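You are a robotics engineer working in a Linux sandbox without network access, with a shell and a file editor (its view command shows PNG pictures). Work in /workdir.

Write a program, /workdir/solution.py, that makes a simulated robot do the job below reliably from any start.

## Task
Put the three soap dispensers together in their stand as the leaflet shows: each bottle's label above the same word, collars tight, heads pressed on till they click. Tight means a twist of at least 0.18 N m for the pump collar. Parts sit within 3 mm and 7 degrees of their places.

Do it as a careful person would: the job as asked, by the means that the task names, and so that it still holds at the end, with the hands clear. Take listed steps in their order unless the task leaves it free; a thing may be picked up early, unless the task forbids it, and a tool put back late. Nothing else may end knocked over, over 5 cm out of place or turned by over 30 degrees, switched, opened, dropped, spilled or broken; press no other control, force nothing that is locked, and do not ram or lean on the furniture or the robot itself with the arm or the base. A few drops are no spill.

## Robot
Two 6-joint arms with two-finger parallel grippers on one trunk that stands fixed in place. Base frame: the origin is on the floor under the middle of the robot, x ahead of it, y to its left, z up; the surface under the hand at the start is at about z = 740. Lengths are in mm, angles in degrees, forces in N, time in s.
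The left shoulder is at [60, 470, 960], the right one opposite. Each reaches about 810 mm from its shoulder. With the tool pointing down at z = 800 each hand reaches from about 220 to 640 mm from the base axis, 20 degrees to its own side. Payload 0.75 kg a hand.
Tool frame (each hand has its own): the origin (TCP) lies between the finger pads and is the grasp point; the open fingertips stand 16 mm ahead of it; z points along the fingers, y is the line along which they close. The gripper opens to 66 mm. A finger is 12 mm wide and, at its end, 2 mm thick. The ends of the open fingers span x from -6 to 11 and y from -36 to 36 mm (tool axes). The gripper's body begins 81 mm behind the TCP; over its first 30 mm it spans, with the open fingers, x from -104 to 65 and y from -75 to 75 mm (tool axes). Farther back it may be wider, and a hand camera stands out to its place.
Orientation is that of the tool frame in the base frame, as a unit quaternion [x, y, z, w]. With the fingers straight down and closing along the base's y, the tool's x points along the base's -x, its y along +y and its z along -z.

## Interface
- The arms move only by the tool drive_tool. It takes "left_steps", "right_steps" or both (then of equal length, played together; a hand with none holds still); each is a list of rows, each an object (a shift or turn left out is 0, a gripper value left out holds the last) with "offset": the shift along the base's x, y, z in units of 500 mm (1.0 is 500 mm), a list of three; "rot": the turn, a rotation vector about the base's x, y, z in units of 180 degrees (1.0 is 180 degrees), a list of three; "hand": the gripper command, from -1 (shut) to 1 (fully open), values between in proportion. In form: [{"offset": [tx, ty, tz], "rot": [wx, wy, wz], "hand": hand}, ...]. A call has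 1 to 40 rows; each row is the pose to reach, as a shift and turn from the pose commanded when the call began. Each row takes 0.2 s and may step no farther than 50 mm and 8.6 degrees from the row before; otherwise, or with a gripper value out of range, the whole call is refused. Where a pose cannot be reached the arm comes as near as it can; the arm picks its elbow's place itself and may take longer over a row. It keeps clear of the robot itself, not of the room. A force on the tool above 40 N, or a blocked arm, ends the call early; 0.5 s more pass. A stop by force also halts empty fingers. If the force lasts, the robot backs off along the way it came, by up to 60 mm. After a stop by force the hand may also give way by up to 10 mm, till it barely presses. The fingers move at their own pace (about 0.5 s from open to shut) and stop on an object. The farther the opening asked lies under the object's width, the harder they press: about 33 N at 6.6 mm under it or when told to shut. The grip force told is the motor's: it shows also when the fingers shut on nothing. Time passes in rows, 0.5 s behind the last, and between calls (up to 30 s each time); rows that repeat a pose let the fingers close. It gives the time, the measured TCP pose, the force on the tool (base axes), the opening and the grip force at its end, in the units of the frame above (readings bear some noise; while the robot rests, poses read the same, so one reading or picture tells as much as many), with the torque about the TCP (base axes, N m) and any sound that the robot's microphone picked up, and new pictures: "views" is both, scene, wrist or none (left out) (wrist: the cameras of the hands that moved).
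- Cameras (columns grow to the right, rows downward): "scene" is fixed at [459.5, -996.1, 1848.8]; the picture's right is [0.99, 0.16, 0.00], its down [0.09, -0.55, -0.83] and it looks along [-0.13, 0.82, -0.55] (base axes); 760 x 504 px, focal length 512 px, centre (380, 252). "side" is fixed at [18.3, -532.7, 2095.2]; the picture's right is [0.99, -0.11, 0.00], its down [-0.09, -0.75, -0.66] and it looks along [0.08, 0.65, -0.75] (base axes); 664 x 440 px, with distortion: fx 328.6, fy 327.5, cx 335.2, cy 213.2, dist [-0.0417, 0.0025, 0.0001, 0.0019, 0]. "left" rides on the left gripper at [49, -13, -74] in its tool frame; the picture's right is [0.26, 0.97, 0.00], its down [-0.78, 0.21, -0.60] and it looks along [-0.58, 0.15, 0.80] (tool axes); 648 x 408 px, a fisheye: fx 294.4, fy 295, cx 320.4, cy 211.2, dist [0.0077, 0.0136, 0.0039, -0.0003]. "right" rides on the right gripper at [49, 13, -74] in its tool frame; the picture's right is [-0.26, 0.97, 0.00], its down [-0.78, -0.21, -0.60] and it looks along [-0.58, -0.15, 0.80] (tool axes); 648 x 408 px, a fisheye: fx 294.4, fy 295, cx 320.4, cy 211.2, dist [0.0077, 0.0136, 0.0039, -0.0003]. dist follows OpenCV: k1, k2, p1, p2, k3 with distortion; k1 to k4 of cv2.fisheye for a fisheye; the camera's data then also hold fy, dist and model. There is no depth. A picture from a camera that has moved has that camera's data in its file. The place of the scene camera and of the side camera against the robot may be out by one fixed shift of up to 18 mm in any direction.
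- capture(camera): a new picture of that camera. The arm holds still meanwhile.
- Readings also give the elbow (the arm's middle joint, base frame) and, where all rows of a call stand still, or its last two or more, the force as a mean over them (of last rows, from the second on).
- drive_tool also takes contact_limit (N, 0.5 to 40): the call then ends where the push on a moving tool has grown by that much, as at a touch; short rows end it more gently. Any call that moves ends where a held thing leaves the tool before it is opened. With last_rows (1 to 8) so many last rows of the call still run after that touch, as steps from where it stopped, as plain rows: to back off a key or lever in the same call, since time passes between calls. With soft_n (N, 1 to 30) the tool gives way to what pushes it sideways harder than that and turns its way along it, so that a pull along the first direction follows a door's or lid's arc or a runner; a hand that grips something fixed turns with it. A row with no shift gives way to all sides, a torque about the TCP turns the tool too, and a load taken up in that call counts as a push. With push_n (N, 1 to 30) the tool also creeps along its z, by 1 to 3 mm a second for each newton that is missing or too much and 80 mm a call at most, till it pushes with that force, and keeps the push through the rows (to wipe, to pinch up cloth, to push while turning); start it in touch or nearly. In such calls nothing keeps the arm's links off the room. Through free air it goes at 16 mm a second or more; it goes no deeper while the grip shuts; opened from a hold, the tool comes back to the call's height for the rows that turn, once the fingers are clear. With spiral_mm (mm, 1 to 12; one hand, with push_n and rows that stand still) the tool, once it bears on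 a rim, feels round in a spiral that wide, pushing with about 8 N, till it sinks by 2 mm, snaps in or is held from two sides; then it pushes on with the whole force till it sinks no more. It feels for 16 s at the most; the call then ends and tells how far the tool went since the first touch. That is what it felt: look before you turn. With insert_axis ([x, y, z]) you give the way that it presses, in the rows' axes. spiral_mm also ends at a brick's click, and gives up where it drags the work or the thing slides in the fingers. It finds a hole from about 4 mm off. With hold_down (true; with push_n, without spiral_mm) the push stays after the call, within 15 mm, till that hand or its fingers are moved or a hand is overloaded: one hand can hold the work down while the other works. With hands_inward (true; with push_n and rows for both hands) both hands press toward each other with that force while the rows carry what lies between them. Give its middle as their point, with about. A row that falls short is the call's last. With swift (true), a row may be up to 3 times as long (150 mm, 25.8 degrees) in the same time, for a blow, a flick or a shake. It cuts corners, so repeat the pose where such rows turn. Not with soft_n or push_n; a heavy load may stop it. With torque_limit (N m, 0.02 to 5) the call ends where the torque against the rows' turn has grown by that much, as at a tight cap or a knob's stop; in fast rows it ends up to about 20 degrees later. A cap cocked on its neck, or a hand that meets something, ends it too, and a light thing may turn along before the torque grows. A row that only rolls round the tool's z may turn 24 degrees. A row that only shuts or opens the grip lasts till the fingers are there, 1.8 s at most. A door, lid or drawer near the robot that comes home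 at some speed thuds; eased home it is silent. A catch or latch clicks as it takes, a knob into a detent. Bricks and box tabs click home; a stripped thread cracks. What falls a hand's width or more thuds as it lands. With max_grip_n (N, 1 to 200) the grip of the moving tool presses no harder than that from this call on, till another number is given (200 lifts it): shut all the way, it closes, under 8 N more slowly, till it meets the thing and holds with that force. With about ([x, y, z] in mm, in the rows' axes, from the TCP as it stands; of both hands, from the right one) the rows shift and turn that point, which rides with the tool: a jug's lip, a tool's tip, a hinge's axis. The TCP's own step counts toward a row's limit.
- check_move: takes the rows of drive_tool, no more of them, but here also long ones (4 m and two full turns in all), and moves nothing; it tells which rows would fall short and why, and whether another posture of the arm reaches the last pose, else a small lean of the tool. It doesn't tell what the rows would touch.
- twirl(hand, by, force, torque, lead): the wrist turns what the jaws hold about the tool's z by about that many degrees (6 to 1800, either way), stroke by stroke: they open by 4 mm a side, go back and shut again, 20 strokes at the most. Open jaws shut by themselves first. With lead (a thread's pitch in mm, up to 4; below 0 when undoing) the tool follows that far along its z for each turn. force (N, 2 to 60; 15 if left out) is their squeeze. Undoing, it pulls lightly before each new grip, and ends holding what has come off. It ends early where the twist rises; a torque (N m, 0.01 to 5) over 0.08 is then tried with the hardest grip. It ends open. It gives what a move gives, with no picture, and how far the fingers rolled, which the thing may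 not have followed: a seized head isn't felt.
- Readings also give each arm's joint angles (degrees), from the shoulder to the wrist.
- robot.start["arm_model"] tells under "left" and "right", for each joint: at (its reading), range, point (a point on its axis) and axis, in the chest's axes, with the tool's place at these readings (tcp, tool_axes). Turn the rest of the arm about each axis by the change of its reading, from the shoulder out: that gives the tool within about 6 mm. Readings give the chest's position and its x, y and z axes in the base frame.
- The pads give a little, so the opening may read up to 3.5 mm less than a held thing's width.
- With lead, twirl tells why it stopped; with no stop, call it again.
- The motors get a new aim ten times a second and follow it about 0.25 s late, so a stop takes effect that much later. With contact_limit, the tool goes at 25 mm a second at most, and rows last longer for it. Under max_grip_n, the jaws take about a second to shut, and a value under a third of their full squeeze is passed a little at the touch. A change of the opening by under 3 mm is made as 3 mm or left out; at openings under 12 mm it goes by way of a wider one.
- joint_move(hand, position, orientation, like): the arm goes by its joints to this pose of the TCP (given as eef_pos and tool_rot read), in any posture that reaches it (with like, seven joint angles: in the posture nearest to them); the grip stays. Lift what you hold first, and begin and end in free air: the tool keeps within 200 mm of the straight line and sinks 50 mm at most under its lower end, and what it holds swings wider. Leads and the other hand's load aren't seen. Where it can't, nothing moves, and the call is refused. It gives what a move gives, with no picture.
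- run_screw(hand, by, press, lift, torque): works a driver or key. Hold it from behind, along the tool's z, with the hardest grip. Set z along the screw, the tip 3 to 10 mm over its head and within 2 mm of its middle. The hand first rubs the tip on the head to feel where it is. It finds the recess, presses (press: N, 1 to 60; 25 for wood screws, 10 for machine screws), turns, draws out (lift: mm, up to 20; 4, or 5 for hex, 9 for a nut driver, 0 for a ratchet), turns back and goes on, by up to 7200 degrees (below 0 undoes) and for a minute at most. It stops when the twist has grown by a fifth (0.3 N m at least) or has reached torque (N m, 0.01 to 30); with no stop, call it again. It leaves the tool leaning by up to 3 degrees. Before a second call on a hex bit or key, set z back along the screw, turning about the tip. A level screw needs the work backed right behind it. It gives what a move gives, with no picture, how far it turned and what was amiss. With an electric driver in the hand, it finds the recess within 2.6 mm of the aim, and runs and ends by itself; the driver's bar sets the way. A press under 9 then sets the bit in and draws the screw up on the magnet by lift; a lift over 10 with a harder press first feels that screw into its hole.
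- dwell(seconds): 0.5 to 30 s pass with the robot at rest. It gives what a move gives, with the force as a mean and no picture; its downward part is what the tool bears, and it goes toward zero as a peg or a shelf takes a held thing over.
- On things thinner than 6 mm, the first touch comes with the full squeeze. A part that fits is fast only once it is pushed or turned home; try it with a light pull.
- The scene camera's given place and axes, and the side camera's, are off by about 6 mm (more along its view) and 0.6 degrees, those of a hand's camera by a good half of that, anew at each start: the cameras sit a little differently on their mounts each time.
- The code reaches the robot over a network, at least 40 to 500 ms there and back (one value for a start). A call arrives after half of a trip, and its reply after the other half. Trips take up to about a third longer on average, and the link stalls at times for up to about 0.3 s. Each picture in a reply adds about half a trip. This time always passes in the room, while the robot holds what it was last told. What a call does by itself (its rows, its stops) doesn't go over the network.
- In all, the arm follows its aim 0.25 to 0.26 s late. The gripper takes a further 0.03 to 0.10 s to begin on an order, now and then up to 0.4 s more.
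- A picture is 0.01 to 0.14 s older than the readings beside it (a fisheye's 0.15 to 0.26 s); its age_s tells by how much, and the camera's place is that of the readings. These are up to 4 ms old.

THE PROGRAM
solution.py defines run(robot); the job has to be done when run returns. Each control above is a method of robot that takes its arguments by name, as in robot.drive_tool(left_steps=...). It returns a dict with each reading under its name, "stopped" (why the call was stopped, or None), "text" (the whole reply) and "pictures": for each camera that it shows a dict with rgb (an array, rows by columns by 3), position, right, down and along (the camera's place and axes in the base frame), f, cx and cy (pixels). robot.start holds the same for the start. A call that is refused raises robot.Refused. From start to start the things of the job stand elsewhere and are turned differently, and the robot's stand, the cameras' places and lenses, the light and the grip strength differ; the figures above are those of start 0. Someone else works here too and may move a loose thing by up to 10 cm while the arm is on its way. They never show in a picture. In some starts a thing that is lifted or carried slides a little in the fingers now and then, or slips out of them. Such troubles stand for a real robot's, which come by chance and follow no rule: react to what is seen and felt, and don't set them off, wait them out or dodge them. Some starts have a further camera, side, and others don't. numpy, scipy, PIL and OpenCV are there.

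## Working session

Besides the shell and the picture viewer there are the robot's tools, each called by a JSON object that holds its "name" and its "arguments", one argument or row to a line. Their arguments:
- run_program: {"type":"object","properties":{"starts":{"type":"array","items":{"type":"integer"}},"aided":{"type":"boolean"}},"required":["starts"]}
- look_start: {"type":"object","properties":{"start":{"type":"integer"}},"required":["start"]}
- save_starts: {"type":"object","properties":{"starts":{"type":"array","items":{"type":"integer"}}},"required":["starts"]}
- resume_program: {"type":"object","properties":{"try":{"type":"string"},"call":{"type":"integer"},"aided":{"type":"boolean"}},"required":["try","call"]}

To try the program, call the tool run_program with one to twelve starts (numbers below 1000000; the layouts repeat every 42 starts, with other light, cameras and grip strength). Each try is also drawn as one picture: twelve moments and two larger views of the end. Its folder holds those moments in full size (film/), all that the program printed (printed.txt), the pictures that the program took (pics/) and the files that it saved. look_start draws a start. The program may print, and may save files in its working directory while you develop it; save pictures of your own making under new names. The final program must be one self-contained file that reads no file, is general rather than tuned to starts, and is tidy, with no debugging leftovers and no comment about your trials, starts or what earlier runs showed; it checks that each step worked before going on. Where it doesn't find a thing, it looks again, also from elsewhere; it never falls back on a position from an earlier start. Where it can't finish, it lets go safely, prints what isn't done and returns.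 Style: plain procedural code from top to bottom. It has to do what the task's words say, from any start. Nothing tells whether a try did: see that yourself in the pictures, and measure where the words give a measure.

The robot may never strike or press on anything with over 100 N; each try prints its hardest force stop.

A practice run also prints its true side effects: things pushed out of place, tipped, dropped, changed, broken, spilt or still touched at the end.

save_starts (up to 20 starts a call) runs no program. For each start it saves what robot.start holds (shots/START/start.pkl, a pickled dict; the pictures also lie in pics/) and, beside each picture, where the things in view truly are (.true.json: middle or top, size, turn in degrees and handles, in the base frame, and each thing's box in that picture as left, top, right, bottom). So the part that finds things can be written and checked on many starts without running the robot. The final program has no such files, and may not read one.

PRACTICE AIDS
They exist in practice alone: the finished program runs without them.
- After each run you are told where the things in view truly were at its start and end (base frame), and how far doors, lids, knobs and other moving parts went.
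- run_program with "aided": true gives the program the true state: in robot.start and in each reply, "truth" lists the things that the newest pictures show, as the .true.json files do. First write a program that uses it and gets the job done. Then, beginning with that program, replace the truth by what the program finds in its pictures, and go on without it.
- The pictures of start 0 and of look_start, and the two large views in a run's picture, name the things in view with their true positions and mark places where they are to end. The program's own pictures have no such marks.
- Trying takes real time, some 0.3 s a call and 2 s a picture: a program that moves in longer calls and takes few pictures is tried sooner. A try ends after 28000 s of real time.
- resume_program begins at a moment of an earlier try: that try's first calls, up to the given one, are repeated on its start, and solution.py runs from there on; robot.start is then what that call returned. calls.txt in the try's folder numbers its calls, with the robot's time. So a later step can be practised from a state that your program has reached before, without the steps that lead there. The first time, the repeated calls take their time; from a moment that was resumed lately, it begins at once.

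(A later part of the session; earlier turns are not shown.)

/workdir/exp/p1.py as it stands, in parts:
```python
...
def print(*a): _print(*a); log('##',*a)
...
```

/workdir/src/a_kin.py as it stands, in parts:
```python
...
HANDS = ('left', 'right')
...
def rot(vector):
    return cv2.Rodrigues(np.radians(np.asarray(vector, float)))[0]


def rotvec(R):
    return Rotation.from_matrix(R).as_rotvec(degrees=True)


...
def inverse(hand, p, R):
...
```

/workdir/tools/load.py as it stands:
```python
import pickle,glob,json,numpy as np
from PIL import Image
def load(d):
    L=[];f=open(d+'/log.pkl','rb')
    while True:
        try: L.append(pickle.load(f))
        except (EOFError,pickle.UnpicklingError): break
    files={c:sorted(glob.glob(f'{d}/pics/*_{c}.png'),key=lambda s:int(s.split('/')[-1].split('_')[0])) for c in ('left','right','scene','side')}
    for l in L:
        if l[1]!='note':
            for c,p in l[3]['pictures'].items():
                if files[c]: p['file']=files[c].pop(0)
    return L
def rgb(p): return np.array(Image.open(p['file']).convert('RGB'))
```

```bash
cd /workdir; awk '/TIGHTEN/{f=1} f' runs/016_start1047/dev.txt | cut -c1-190 | head -60; awk '/PULL/{f=1} f' runs/016_start1013/dev.txt | cut -c1-220 | head -16
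```

```text
224 627s TIGHTEN collar [ 336.  -143.   871.8] yaw 151 tilt 0 ('T', [386, 385], 28.0, 0, [752.0, 770.0]) s0.74
226 640s     tighten collar d [ 0.2 -0.5 -1.1] [0. 0. 0.] s0.60/141 ('T', [339, -141], -122.0, 0, [868.0, 886.0])
229 646s     grip 32.2 True
230 650s     turn 231 twist 0.00 32.2 [-1.3  1.2  0.9] 
236 660s     grip 32.9 True
237 665s     turn 463 twist 0.02 32.5 [-1.7  0.1  1.2] 
243 674s     grip 32.9 True
244 678s     turn 690 twist 0.01 32.9 [0.3 0.5 0.2] 
249 685s     grip 31.9 True
250 687s     turn 696 twist -0.02 31.9 [ 1.2  2.1 -1. ] 
251 692s   ! ['stopped in row 20 (right hand): the torque grew by the amount asked; the commanded pose is now the measured one']
251 692s     turn 731 twist -0.03 31.9 [ 1.6  1.  -1.2] STOP
252 694s     turn 732 twist 0.15 31.9 [ 1.5  1.1 -1.1] 
253 695s     turn 733 twist 0.29 31.9 [ 1.4  1.3 -1.2] 
256 699s     tighten collar d [0.1 0.7 0.1] [0. 0. 0.] s0.64/130 ('T', [339, -141], -134.0, 0, [862.0, 880.0])
256 699s FIT collar [384.2 383.9 757.2] yaw 11 tilt 0 ('T', [386, 385], 28.0, 0, [752.0, 770.0]) s0.66 pocket 1 left cost 26 grip -90/12 cpu 80
258 709s     pick collar d [ 0.2 -0.1 -0.4] [0. 0. 0.] s0.46/177 ('T', [386, 385], 28.0, 0, [752.0, 770.0])
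260 713s     grip 31.9 True
261 718s     look_at_load collar d [ 0.8 -1.2  0.1] [-0.7 -0.3 -0.1] s0.77/114 ('T', [344, -60], 46.0, 1, [918.0, 937.0])
261 718s     look_at_seat pump d [ 0.1  1.  -0.5] [0. 0. 0.] s0.69/158 ('T', [336, -51], -58.0, 0, [802.0, 907.0])
262 720s     carry 925 [ 1.3  1.5 -1.5]
263 722s     carry 899 [ 0.9  0.4 -0.1]
268 727s     carry 889 [ 1.  -0.7  1.1]
269 729s     carry 874 [ 0.3  0.5 -0.9]
271 732s     inspect collar d [ 0.4 -0.2 -1.4] [0. 0. 0.] s0.67/126 ('T', [336, -50], 46.0, 0, [868.0, 886.0])
271 732s     inspect collar d [ 0.5 -0.3 -1.5] [-0.  -0.5 -0. ] s0.67/126 ('T', [336, -50], 46.0, 0, [868.0, 886.0])
271 732s     inspect collar d [ 0.6 -0.3 -1.7] [ 0.3 -0.8 -0. ] s0.67/126 ('T', [336, -50], 46.0, 0, [868.0, 886.0])
271 732s TIGHTEN collar [333.2 -51.9 871.7] yaw 31 tilt 0 ('T', [336, -50], 46.0, 0, [868.0, 886.0]) s0.67
273 742s     tighten collar d [-0.1 -0.4 -0.8] [0. 0. 0.] s0.66/138 ('T', [336, -50], 46.0, 0, [868.0, 886.0])
279 753s     grip 10.5 False
282 759s     tighten collar d [ 0.4 -0.3  0. ] [0. 0. 0.] s0.67/137 ('T', [337, -51], 46.0, 0, [868.0, 886.0])
282 759s ## Trying again, as the collar has not come tight.
282 759s TIGHTEN collar [333.5 -52.6 871.3] yaw 31 tilt 0 ('T', [337, -51], 46.0, 0, [868.0, 886.0]) s0.67
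283 761s     tighten collar d [-0.8 -1.2 -0.5] [0. 0. 0.] s0.67/139 ('T', [337, -51], 46.0, 0, [868.0, 886.0])
289 772s     grip 10.5 False
292 778s     tighten collar d [ 0.4  0.7 -0.4] [0. 0. 0.] s0.67/141 ('T', [336, -51], 46.0, 0, [868.0, 886.0])
292 778s ## Trying again, as the collar has not come tight.
292 778s TIGHTEN collar [333.  -53.2 870.9] yaw 31 tilt 0 ('T', [336, -51], 46.0, 0, [868.0, 886.0]) s0.67
293 780s     tighten collar d [ 0.1  0.3 -0.4] [0. 0. 0.] s0.65/140 ('T', [336, -51], 46.0, 0, [868.0, 886.0])
299 791s     grip 10.5 False
302 796s     tighten collar d [-0.2  0.1 -0.2] [0. 0. 0.] s0.66/138 ('T', [336, -51], 46.0, 0, [868.0, 886.0])
302 796s ## Trying again, as the collar has not come tight.
302 796s TIGHTEN collar [332.9 -52.7 871.1] yaw 31 tilt 0 ('T', [336, -51], 46.0, 0, [868.0, 886.0]) s0.66
303 798s     tighten collar d [ 0.1 -0.2 -0.3] [0. 0. 0.] s0.65/143 ('T', [336, -51], 46.0, 0, [868.0, 886.0])
309 809s     grip 10.5 False
312 815s     tighten collar d [-0.   0.2 -0.2] [0. 0. 0.] s0.67/139 ('T', [336, -51], 46.0, 0, [868.0, 886.0])
312 815s ## Trying again, as the collar has not come tight.
312 815s TIGHTEN collar [333.  -52.7 871.1] yaw 31 tilt 0 ('T', [336, -51], 46.0, 0, [868.0, 886.0]) s0.67
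313 816s     tighten collar d [-0.2 -0.3 -0.5] [0. 0. 0.] s0.66/143 ('T', [336, -51], 46.0, 0, [868.0, 886.0])
319 828s     grip 10.2 False
322 833s     tighten collar d [0.3 0.9 0.3] [0. 0. 0.] s0.68/131 ('T', [336, -50], 46.0, 0, [868.0, 886.0])
322 833s ## Trying again, as the collar has not come tight.
322 833s TIGHTEN collar [333.1 -52.1 871.6] yaw 31 tilt 0 ('T', [336, -50], 46.0, 0, [868.0, 886.0]) s0.68
323 835s     tighten collar d [-0.2 -0.3 -0.7] [0. 0. 0.] s0.65/140 ('T', [336, -50], 46.0, 0, [868.0, 886.0])
329 846s     grip 10.5 False
332 852s     tighten collar d [ 0.4 -0.2  0.2] [0. 0. 0.] s0.65/139 ('T', [336, -51], 46.0, 0, [868.0, 886.0])
332 852s ## Trying again, as the collar has not come tight.
332 852s TIGHTEN collar [333.3 -52.6 871.4] yaw 31 tilt 0 ('T', [336, -51], 46.0, 0, [868.0, 886.0]) s0.65
333 854s     tighten collar d [-0.4 -0.  -0.6] [0. 0. 0.] s0.65/141 ('T', [336, -51], 46.0, 0, [868.0, 886.0])
339 865s     grip 10.5 False
```

```bash
cd /workdir; cat > tools/calls.py <<'EOF'
exec(open('/workdir/tools/h.py').read())
L=[l for l in load(sys.argv[1]) if l[1]!='note']; a,b=int(sys.argv[2]),int(sys.argv[3]); cmd={}
for l in L:
    o=l[3]
    for h in HANDS:
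        p,R=np.array(o[h+'_eef_pos']),Rotation.from_quat(o[h+'_tool_rot']).as_matrix(); rows=l[2].get(h+'_steps')
        if l[0]==0: cmd[h]=p,R
        if rows:
            cmd[h]=(p,R) if o['stopped'] else (cmd[h][0]+500*np.array(rows[-1]['offset']),rot(180*np.array(rows[-1]['rot']))@cmd[h][1])
            if a<=l[0]<=b:
                q,qc=inverse(h,p,R),inverse(h,*cmd[h])
                print(l[0],h[0],len(rows),p,'c-m',(cmd[h][0]-p).round(1),rotvec(cmd[h][1]@R.T).round(1),'q',None if q is None else q.round(),'F',np.round(o[h+'_ft_force']),o[h+'_opening'],[x[:70] for x in o['text'].splitlines() if not x.startswith(('left_','right_','clock','chest','left joints','right joints','stops so far'))] or '')
print('real %.0f s'%(L[-1][4]-L[0][4]))
EOF
python tools/calls.py runs/016_start1014 68 80 | cut -c1-200; python tools/calls.py runs/016_start1047 272 282| cut -c1-200; python tools/calls.py runs/016_start1020 0 0
```

```text
68 r 3 [301.1 -94.  783.7] c-m [3.  5.  1.8] [ 1.9 -1.8  0.1] q [  57.   33.   97.    2.   49. -119.] F [-5. -6.  0.] 52.3 
69 r 7 [301.7 -94.1 834.6] c-m [3.7 6.  8.7] [ 2.2 -2.3 -0.2] q [  57.   28.   96.    2.   56. -119.] F [ 2.  3. -6.] 66.0 
70 r 9 [356.6 -49.  971.2] c-m [ 0.5  2.5 13.7] [ 2.6 -2.7  0.3] q [  61.   25.   75.  -17.   71. -115.] F [ 2.  2. -4.] 66.0 
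71 r 33 [ 277.5 -469.8 1004.9] c-m [-1.8 -0.  -4.7] [-0.2  0.4 -0.3] q [ -1. -27. 127.   1.  79.   9.] F [ 6. -0.  2.] 66.0 
72 l 15 [446.5 173.3 936.5] c-m [  0.2  -1.4 -56.4] [ 0.8 -0.4  0.1] q [ 39.  13. 101.  -6.  40.  14.] F [ 2. -1.  4.] 65.5 
73 l 13 [445.2 173.5 891.7] c-m [ -0.2  -0.9 -56.6] [ 0.7 -0.4  0.2] q [ 39.  17. 105.  -6.  32.  14.] F [ 1. -1.  4.] 65.5 
74 l 2 [445.3 175.4 888. ] c-m [  0.2   0.7 -56.8] [0.8 0.  0.7] q [ 39.  17. 106.  -6.  31.  14.] F [ 1. -1.  4.] 65.5 
75 l 2 [443.7 174.9 884.7] c-m [ -0.9   0.5 -57.4] [ 1.  -0.1  0.6] q [ 39.  17. 106.  -6.  31.  14.] F [-1.  0.  2.] 65.5 
76 l 2 [442.1 175.9 880.4] c-m [ -0.4   1.  -56.8] [ 1.1 -0.3  0.5] q [ 39.  17. 106.  -6.  31.  14.] F [ 2. -1.  5.] 65.5 
77 l 2 [441.4 178.6 876.7] c-m [ -1.   -0.3 -56.9] [ 0.7 -0.2  0.4] q [ 39.  18. 107.  -7.  31.  14.] F [ 2. -1.  4.] 65.5 
78 l 2 [439.8 178.6 874.4] c-m [ -0.2  -0.5 -57.3] [ 0.7 -0.   0.3] q [ 39.  18. 107.  -7.  30.  15.] F [ 2. -1.  3.] 65.5 
79 l 7 [435.8 182.4 911.1] c-m [  3.7  -3.9 -42.4] [-0.5 -1.5  0.2] q [ 39.  14. 104.  -6.  39.  13.] F [-1.  2. -6.] 0.0 
80 l 7 [432.8 184.4 948.7] c-m [  2.6  -2.1 -43.2] [-0.2 -1.6  0.2] q [ 39.  11. 100.  -5.  47.  12.] F [ 3. -4. -3.] 63.7 
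real 1296 s
272 l 21 [ 277.9  475.2 1001.8] c-m [-2.1  1.1 -1.4] [0.5 0.1 0.4] q [  1. -26. 127.  -3.  79.  11.] F [ 7. -0.  2.] 65.7 
273 r 17 [334.7 -44.4 931.8] c-m [-2.1 -2.5 -3.3] [-0.7  0.  -0.3] q [55. 31. 70.  5. 77. -1.] F [2. 2. 4.] 66.0 
274 r 7 [334.3 -46.3 895.3] c-m [-1.5 -1.3 -4.8] [-0.9  0.2 -0.2] q [55. 32. 75.  5. 71. -1.] F [2. 2. 4.] 53.9 
275 r 6 [332.6 -47.7 890.6] c-m [ 0.2  0.1 -0.1] [ 0.8 -2.   0. ] q [  55.   34.   73.    6.   74. -116.] F [ -9. -11.  -1.] 53.9 
276 r 2 [333.2 -46.8 893.5] c-m [0.6 0.7 0.3] [ 1.2 -2.  -0.3] q [  55.   34.   72.    5.   74. -116.] F [ -9. -12.  -1.] 53.9 
277 r 2 [333.8 -46.2 893.7] c-m [0.3 0.5 0.5] [ 1.3 -2.1 -0.3] q [  55.   34.   72.    5.   75. -116.] F [ -7. -12.  -1.] 53.9 
278 r 2 [333.9 -46.  893.8] c-m [0.1 0.2 0.5] [ 1.2 -1.9 -0.2] q [  55.   34.   72.    5.   75. -116.] F [ -8. -11.  -1.] 53.9 
279 r 4 [334.2 -43.8 907.3] c-m [ 0.2  0.  -0.3] [ 1.1 -1.9 -0.5] q [  55.   34.   69.    6.   78. -117.] F [0. 1. 2.] 10.5 
280 r 4 [335.9 -40.9 919.7] c-m [-0.2 -0.5  0.1] [ 1.1 -1.9 -0.1] q [  55.   34.   66.    7.   81. -117.] F [-6. -7. -1.] 54.2 
281 r 6 [337.5 -40.7 908.8] c-m [-1.8 -0.7 11. ] [ 0.6 -0.8 -0.2] q [55. 34. 68.  7. 78. -0.] F [11. 15. -0.] 54.2 
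282 r 5 [338.5 -37.2 953.1] c-m [-1.3  0.1 16.2] [ 1.1 -1.  -0. ] q [55. 33. 63.  7. 84. -0.] F [ 0.  1. -6.] 66.0 
real 2331 s
real 3937 s
```

```bash
cd /workdir; python tools/calls.py runs/016_start1014 0 72 | grep " l " | cut -c1-200 | awk 'NR>8' | head -30; python tools/calls.py runs/016_start1047 0 272| grep " r " | grep -E "\['|^(1|5|10|11) " | cut -c1-230
```

```text
9 l 27 [481.  200.1 990.7] c-m [ 1.  -1.5 -1.6] [ 0.3 -0.7  0.2] q [34. 22. 73. -3. 75. 19.] F [-2.  2.  2.] 66.0 
10 l 31 [430.1 129.7 988.2] c-m [-0.3 -1.   0.3] [ 0.2 -1.5 -0.2] q [ 43.  30.  60.   0.  90. -42.] F [-6.  6. -1.] 66.0 
11 l 22 [ 329.9   60.9 1000.3] c-m [-2.4  1.6  8.5] [-0.7 -0.6  0.2] q [57. 27. 63.  0. 90. 46.] F [  9. -13.   1.] 66.0 
13 l 19 [291.6  30.  880.6] c-m [-0.  0. -5.] [-0.3 -1.5  0.1] q [ 62.  32.  79.  -1.  67. -44.] F [-0.  1.  2.] 66.0 
14 l 6 [293.1  30.9 837.1] c-m [ 0.  -0.2 -5.1] [-0.2 -1.5  0.1] q [ 62.  35.  82.  -0.  61. -45.] F [ 1. -2.  3.] 66.0 
15 l 3 [292.9  31.2 836.9] c-m [ 0.3 -0.5 -3.7] [-0.1 -1.3  0. ] q [ 62.  35.  82.  -0.  61. -44.] F [-2.  4.  2.] 49.1 
16 l 22 [450.5 172.7 880. ] c-m [ 1.  -0.6 -4.6] [ 0.8 -0.2  0.2] q [37. 30. 81.  0. 66.  8.] F [ 2. -2.  4.] 49.1 
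17 l 11 [450.2 171.1 836.8] c-m [ 0.2 -0.5 -5.6] [ 0.7 -0.5  0.1] q [38. 34. 83. -0. 60.  8.] F [ 1. -1.  4.] 49.1 
18 l 3 [449.7 171.8 835.6] c-m [ 0.3 -1.  -3.7] [ 0.8 -0.3  0.1] q [38. 34. 84. -0. 60.  8.] F [-2.  2.  2.] 59.0 
19 l 5 [448.9 171.9 873. ] c-m [ 4.2 -3.6 13. ] [-0.5 -2.1  0.3] q [38. 31. 81. -0. 66.  8.] F [-0.  0. -7.] 66.0 
20 l 11 [302.3 114.2 819.2] c-m [ 1.5  0.2 -6.3] [ 0.9 -0.6 -0.1] q [ 56.  26. 102.  -0.  49.   7.] F [ 2. -1.  4.] 66.0 
21 l 6 [304.4 115.1 774.9] c-m [ 1.3  0.1 -6. ] [ 0.7 -0.6  0. ] q [ 56.  32. 103.  -0.  43.   7.] F [-0. -0.  4.] 48.1 
22 l 2 [304.3 115.2 774.6] c-m [ 0.9  0.3 -5.7] [ 0.8 -0.5  0.1] q [ 56.  32. 103.  -0.  43.   7.] F [-2.  2.  5.] 32.5 
23 l 13 [301.9 212.6 819. ] c-m [-1.1  0.7 -7.4] [ 0.8 -0.3 -0. ] q [ 47.  15. 121.  -0.  42.   3.] F [ 2. -2.  4.] 32.5 
24 l 11 [300.5 212.6 774.9] c-m [-0.7 -0.4 -7.4] [ 1.1 -0.2 -0.1] q [ 47.  22. 122.  -0.  35.   3.] F [ 2. -2.  4.] 32.5 
25 l 2 [300.4 212.7 774.8] c-m [ 0.2 -0.7 -6. ] [ 0.9 -0.3 -0.1] q [ 47.  22. 122.  -0.  34.   3.] F [ 1. -1.  2.] 38.5 
26 l 5 [300.5 213.  812.5] c-m [ 4.  -5.   3.1] [-0.3 -1.4 -0.3] q [ 47.  16. 121.  -1.  41.   3.] F [ 0.  1. -7.] 65.5 
27 l 9 [209.9 265.6 910.1] c-m [-2.3  1.3 -4.2] [ 0.5 -0.3  0. ] q [ 54. -14. 135.  -0.  56.  25.] F [ 5. -6. -2.] 65.5 
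28 l 22 [202.8  55.4 855.5] c-m [ -1.1   0.4 -59.5] [-0.7  0.9  0.6] q [ 82.  43.  71. -24.  95. 146.] F [-0. -3.  4.] 65.5 ['left hand out of reach, approached as far as the arm can: row 19 (row ']
29 l 30 [394.  224.8 969.1] c-m [ -1.1   0.2 -47.8] [-0.8 -2.6 -0.7] q [ 34.  23.  77.   5.  96. -65.] F [ 14. -10.   2.] 65.5 
30 l 12 [433.5 295.8 914.9] c-m [  0.5  -0.4 -58.6] [-0.7 -1.4  0.5] q [  18.   22.   90.   14.   80. -135.] F [ 2. -0.  4.] 65.5 
31 l 28 [ 283.1  470.6 1059.7] c-m [ -1.9   1.5 -57.4] [0.8 0.2 0.4] q [  0. -28. 117.  -0.  88.  11.] F [ 7. -1.  4.] 65.5 
36 l 5 [ 279.7  471.  1034.2] c-m [ -0.6   0.1 -57.7] [ 1.  -0.1 -0.1] q [ -0. -28. 122.  -0.  84.  11.] F [7. 1. 5.] 65.5 
41 l 4 [ 282.1  470.2 1032.4] c-m [  0.4   0.9 -58.5] [ 0.8  0.2 -0.1] q [  0. -29. 123.  -0.  82.  11.] F [1. 2. 4.] 65.5 
72 l 15 [446.5 173.3 936.5] c-m [  0.2  -1.4 -56.4] [ 0.8 -0.4  0.1] q [ 39.  13. 101.  -6.  40.  14.] F [ 2. -1.  4.] 65.5 
1 r 5 [ 329.9 -160.3  998.8] c-m [ 0.1 -0.2  1.9] [ 0.6 -0.4  0.2] q [48. 13. 84.  3. 87. 37.] F [ 9. 12.  2.] 66.0 
5 r 21 [ 484.2 -201.8  993.4] c-m [-0.7 -0.6  7.4] [-0.2 -1.6  0.2] q [33. 26. 66. -3. 84. -9.] F [ 9.  6. -1.] 66.0 
10 r 31 [ 380.9 -329.5  960.2] c-m [ 0.9 -0.1 -2.1] [-0.8 -1.  -0. ] q [ 22. -13. 127.   5.  41. -11.] F [9. 4. 1.] 66.0 
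11 r 22 [ 400.6 -329.5  960.5] c-m [ 3.5  2.1 -3.2] [-0.3 -0.1 -0.5] q [ 31.  -3. 115. -18.  56.  59.] F [-7. -4. -2.] 66.0 
251 r 36 [ 337.1 -139.   883.5] c-m [0. 0. 0.] [0. 0. 0.] q [48. 20. 97.  4. 61. 17.] F [-1. -2. -0.] 31.9 ['stopped in row 20 (right hand): the torque grew by the amount asked; t']
```

```bash
cd /workdir && wc -l src/*.py && cat src/a_kin.py src/b_motion.py
```

```text
  107 src/a_kin.py
  196 src/b_motion.py
  173 src/c_camera.py
  180 src/d_shapes.py
  150 src/e_room.py
  175 src/f_plan.py
  304 src/g_find.py
  169 src/h_search.py
  370 src/i_handle.py
  120 src/j_stand.py
   60 src/k_run.py
 2004 total
import itertools

import numpy as np
import cv2
from scipy import ndimage
from scipy.spatial.transform import Rotation

cv2.setNumThreads(1)

# ---------------------------------------------------------------- arm geometry

HANDS = ('left', 'right')
SIDE = {'left': -1, 'right': 1}
OTHER = {'left': 'right', 'right': 'left'}
UP = np.array([0., 0., 1.])
DOWN = np.diag([-1., 1., -1.])
JOINT_LOW = np.array([-120, -95, 24, -165, 14, -168.])
JOINT_HIGH = np.array([120, 67, 165, 165, 121, 168.])
WRIST_TO_TCP = 199.75
S = {}


class Trouble(Exception):
    pass


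def unit(v):
    v = np.asarray(v, float)
    return v / (np.linalg.norm(v, axis=-1, keepdims=True) + 1e-12)


def norm(v):
    return np.linalg.norm(v, axis=-1)


def wrap(angle):
    return (angle + 180) % 360 - 180


def rot_z(angle):
    c, s = np.cos(np.radians(angle)), np.sin(np.radians(angle))
    return np.array([[c, -s, 0], [s, c, 0], [0, 0, 1]])


def rot_y(angle):
    c, s = np.cos(np.radians(angle)), np.sin(np.radians(angle))
    return np.array([[c, 0, s], [0, 1, 0], [-s, 0, c]])


def rot(vector):
    return cv2.Rodrigues(np.radians(np.asarray(vector, float)))[0]


def rotvec(R):
    return Rotation.from_matrix(R).as_rotvec(degrees=True)


def heading(v):
    return np.degrees(np.arctan2(v[1], v[0]))


def tool_frame(yaw, tilt=0.):
    """Fingers down; the camera looks toward yaw and the fingers lean that way by tilt."""
    return rot_z(yaw) @ rot_y(-tilt) @ DOWN


def shoulder(hand):
    return np.array([60., -470. * SIDE[hand], 960.])


def links(hand, q):
    """Elbow, wrist, TCP and the frames that carry the six joint axes."""
    s = SIDE[hand]
    R1 = rot_z(s * q[0])
    elbow = shoulder(hand) + R1 @ rot_y(q[1]) @ [60., 0., 300.]
    R3 = R1 @ rot_y(q[1] + q[2])
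    wrist = elbow + 300 * R3[:, 2]
    R4 = R3 @ rot_z(s * q[3])
    R6 = R4 @ rot_y(q[4]) @ rot_z(s * q[5])
    axes = np.array([s * UP, R1[:, 1], R1[:, 1], s * R3[:, 2], R4[:, 1], s * R6[:, 2]])
    return elbow, wrist, wrist + WRIST_TO_TCP * R6[:, 2], R6, axes


def forward(hand, q):
    return links(hand, q)[2:4]


def jacobian(hand, q, point):
    """Shift of a point on the tool (mm) and turn of the tool (degrees) per degree of each joint."""
    elbow, wrist, _, _, axes = links(hand, q)
    pivots = np.array([shoulder(hand), shoulder(hand), elbow, wrist, wrist, wrist])
    return np.vstack([np.cross(axes, point - pivots).T * np.pi / 180, axes.T])


def inverse(hand, p, R):
    s = SIDE[hand]
    w = p - WRIST_TO_TCP * R[:, 2] - shoulder(hand)
    upper, crank = np.hypot(60, 300), np.degrees(np.arctan2(60, 300))
    c = (w @ w - upper ** 2 - 300 ** 2) / (600 * upper)
    if abs(c) > 1:
        return None
    bend = np.arccos(c)
    lean = np.degrees(np.arctan2(np.hypot(w[0], w[1]), w[2]) - np.arctan2(300 * np.sin(bend), upper + 300 * c))
    M = (rot_z(heading(w)) @ rot_y(lean + np.degrees(bend))).T @ R
    return np.array([s * heading(w), lean - crank, np.degrees(bend) + crank, s * heading(M[:, 2]),
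                     np.degrees(np.arccos(np.clip(M[2, 2], -1, 1))), s * heading([-M[2, 0], M[2, 1]])])



# ---------------------------------------------------------------- moving the arms

# Degrees that each joint gives under one N m.
GIVE = np.array([.18, .18, .16, .55, .55, .55])
TIP = np.array([3., 0., 16.])


def take(reply):
    """Keep a reply's readings and hand pictures."""
    S['reply'] = reply
    S['snaps'] += 'snap' in reply.get('text', '').partition('heard')[2]
    for hand in HANDS:
        R = Rotation.from_quat(reply[hand + '_tool_rot']).as_matrix()
        q = inverse(hand, np.array(reply[hand + '_eef_pos']), R)
        if q is not None:
            S['q'][hand] = q
        if hand in reply.get('pictures', {}):
            keep_view(hand, reply['pictures'][hand])
    return reply


def pose(hand):
    return forward(hand, S['q'][hand] + S['offset'][hand])


def place_of(hand, point=TIP):
    p, R = pose(hand)
    return p + R @ point


def opening(hand):
    return S['reply'][hand + '_opening']


def joints_for(hand, p, R, point=TIP, margin=0.):
    """Joint readings that bring a point of the tool to p, or None where the arm can't."""
    q = inverse(hand, p - R @ point, R)
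    if q is None:
        return None
    q = q - S['offset'][hand]
    return q if np.all((q > JOINT_LOW + margin) & (q < JOINT_HIGH - margin)) else None


def sag_and_friction(hand, q):
    """How far each joint's command has to lead it to bear the arm's weight, and how much more to move it."""
    arm, tool = (np.degrees(jacobian(hand, q, point)[2]) / 500 for point in links(hand, q)[1:3])
    sag = arm * [0, 1.15, .69, 0, 0, 0] + (tool - arm) * [0, 0, .22, 1.36, .53, 0]
    return sag, np.array([.12, max(.3, .95 * abs(arm[1]) - .1), .38, .1, .14, .15])


def play(aims, gaps, **options):
    """Send commanded postures as rows, with an opening for each row (None holds it)."""
    for hand, postures in aims.items():
        p0, R0 = forward(hand, S['aim'][hand])
        options[hand + '_steps'] = rows = []
        for q, gap in zip(postures, gaps):
            p, R = forward(hand, q)
            rows.append({'offset': ((p - p0) / 500).tolist(), 'rot': (rotvec(R @ R0.T) / 180).tolist()})
            if gap is not None:
                rows[-1]['hand'] = float(np.clip(gap / 33 - 1, -1, 1))
    try:
        reply = take(S['robot'].drive_tool(**options))
    except S['robot'].Refused as why:
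        raise Trouble('a move was refused: %s' % why)
    for hand, postures in aims.items():
        S['aim'][hand] = S['q'][hand] if reply['stopped'] else postures[-1]
    return reply


def unhindered(reply):
    if reply['stopped']:
        raise Trouble('a move ended early: %s' % reply['stopped'])


def trim_aim(hand, goal, share):
    """What the tool missed a goal by in free air tells how its command differs from the one reckoned."""
    (p, R), (goal_p, goal_R), (aim_p, aim_R) = (forward(hand, q) for q in (S['q'][hand], goal, S['aim'][hand]))
    S['aim'][hand] = inverse(hand, aim_p + share * (p - goal_p), aim_R @ rot(share * rotvec(goal_R.T @ R)))


def drive(paths, gap=None, late=False, **options):
    """Play joint paths, leading each joint by its sag and friction. Late: the fingers move only at the end."""
    count = max(len(path) for path in paths.values())
    aims = {}
    for hand, path in paths.items():
        last, aims[hand] = S['q'][hand], []
        sag = sag_and_friction(hand, last)[0]
        strain = S['aim'][hand] - last - sag
        for q in list(path) + [path[-1]] * (count - len(path)):
            sag, friction = sag_and_friction(hand, q)
            step = q - last
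            most = np.minimum(12 * abs(step), 1.2) * (abs(step) > 1e-3)
            strain = strain + np.clip(friction * np.sign(step) - strain, -most, most)
            aims[hand].append(q + sag + strain)
            last = q
    return play(aims, [None if late else gap] * (count - 1) + [gap], **options)


def paced(hand, joints_at, speed):
    """Rows along a way (share 0 to 1) that start and end gently and keep within a row's limits."""
    for count in range(1, 39):
        share = np.arange(count + 1) / count
        share = share - .75 * np.sin(2 * np.pi * share) / (2 * np.pi)
        path = [joints_at(s) for s in share]
        if any(q is None for q in path):
            return None
        frames = [forward(hand, q) for q in path]
        if all(norm(a[0] - b[0]) < speed and norm(rotvec(a[1] @ b[1].T)) < 6.5 for a, b in zip(frames, frames[1:])):
            return path[1:]
    return []


def swing_path(hand, goal, speed):
    """By the joints, but with the fingertips never under the lower end."""
    start = S['q'][hand]
    heights = [forward(hand, q)[0][2] for q in (start, goal)]

    def joints_at(share):
        q = start + share * (goal - start)
        p, R = forward(hand, q)
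        level = inverse(hand, p + UP * max(0, np.interp(share, [0, 1], heights) - p[2]), R)
        return q if level is None else level
    return paced(hand, joints_at, speed)


def swing(goals, speed=38, **options):
    paths = {hand: swing_path(hand, q, speed) for hand, q in goals.items()}
    if not all(paths.values()):
        swing({hand: (S['q'][hand] + q) / 2 for hand, q in goals.items()}, speed)
        return swing(goals, speed, **options)
    return drive({hand: path + path[-1:] for hand, path in paths.items()}, **options)


def line_path(hand, p, R, point, speed):
    p0, R0 = place_of(hand, point), pose(hand)[1]
    turn = rotvec(R @ R0.T)
    return paced(hand, lambda s: joints_for(hand, p0 + s * (p - p0), rot(s * turn) @ R0, point, -6), speed)


def slide(hand, p, R, point=TIP, speed=25, **options):
    """A point of the tool goes straight to p."""
    path = line_path(hand, p, R, point, speed)
    if not path:
        raise Trouble('the %s arm has no straight way there' % hand)
    return drive({hand: path + path[-1:]}, **options)


def settle(hand, p, R, point=TIP, across=.7, along=1.5, tries=5):
    """Small corrections. The shoulder sticks and jumps, so the other joints make them where they can."""
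    for _ in range(tries):
        here, now = place_of(hand, point), pose(hand)[1]
        miss, turn = p - here, rotvec(R @ now.T)
        if norm(miss[:2]) < across and abs(miss[2]) < along and norm(turn) < 1.8:
            return True
        weight = np.array([2 / across, 2 / across, 2 / along, 1, 1, 1])
        J = jacobian(hand, S['q'][hand] + S['offset'][hand], here) * weight[:, None]
        wanted, best = np.r_[miss, turn] * weight, None
        for held, cost in (([], 4.), ([1], 1.), ([1, 2], 0.)):
            free = J.copy()
            free[:, held] = 0
            step = np.linalg.solve(free.T @ free + .05 * np.eye(6), free.T @ wanted)
            cost += norm(free @ step - wanted) ** 2
            if best is None or cost < best[0]:
                best = cost, step
        drive({hand: [S['q'][hand] + np.clip(best[1], -1.5, 1.5)] * 2})
    return norm((p - place_of(hand, point))[:2]) < across


def hold_still(hand, gap=None, firm=1., **options):
    """Take the strain out of the arm, but for a share of what friction holds; then open or shut the fingers."""
    sag, friction = sag_and_friction(hand, S['q'][hand])
    start, rest = S['aim'][hand], S['q'][hand] + sag
    eased = rest + np.clip(start - rest, -firm * friction, firm * friction)
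    strain = abs(eased - start).max()
    postures = [*np.linspace(start, eased, 2 + int(strain / 2))[1:]] + [eased] * (1 + (strain > .3))
    return play({hand: postures}, [None] * (len(postures) - 1) + [gap], **options)


def bear_down(hand, force, point, depth=0., **options):
    """Press a point of the tool straight down: each joint is led by as much as it gives under that force."""
    here, R = place_of(hand, point), pose(hand)[1]
    q = joints_for(hand, here - depth * UP, R, point, -20)
    torque = -force * np.degrees(jacobian(hand, q + S['offset'][hand], here)[2]) / 1000
    sag, friction = sag_and_friction(hand, q)
    goal = q + sag + GIVE * torque + friction * np.clip(torque, -1, 1)
    postures = np.linspace(S['aim'][hand], goal, 2 + int(force / 6))[1:]
    return play({hand: [*postures, goal]}, [None] * (len(postures) + 1), **options)


def roll(hand, angle, step=22, **options):
    """Turn the last joint alone, clockwise as the tool looks."""
    start, count = S['aim'][hand], int(abs(angle) / step) + 1
    postures = np.linspace(start, start + [0, 0, 0, 0, 0, SIDE[hand] * angle], count + 1)[1:]
    return play({hand: postures}, [None] * count, **options)
```

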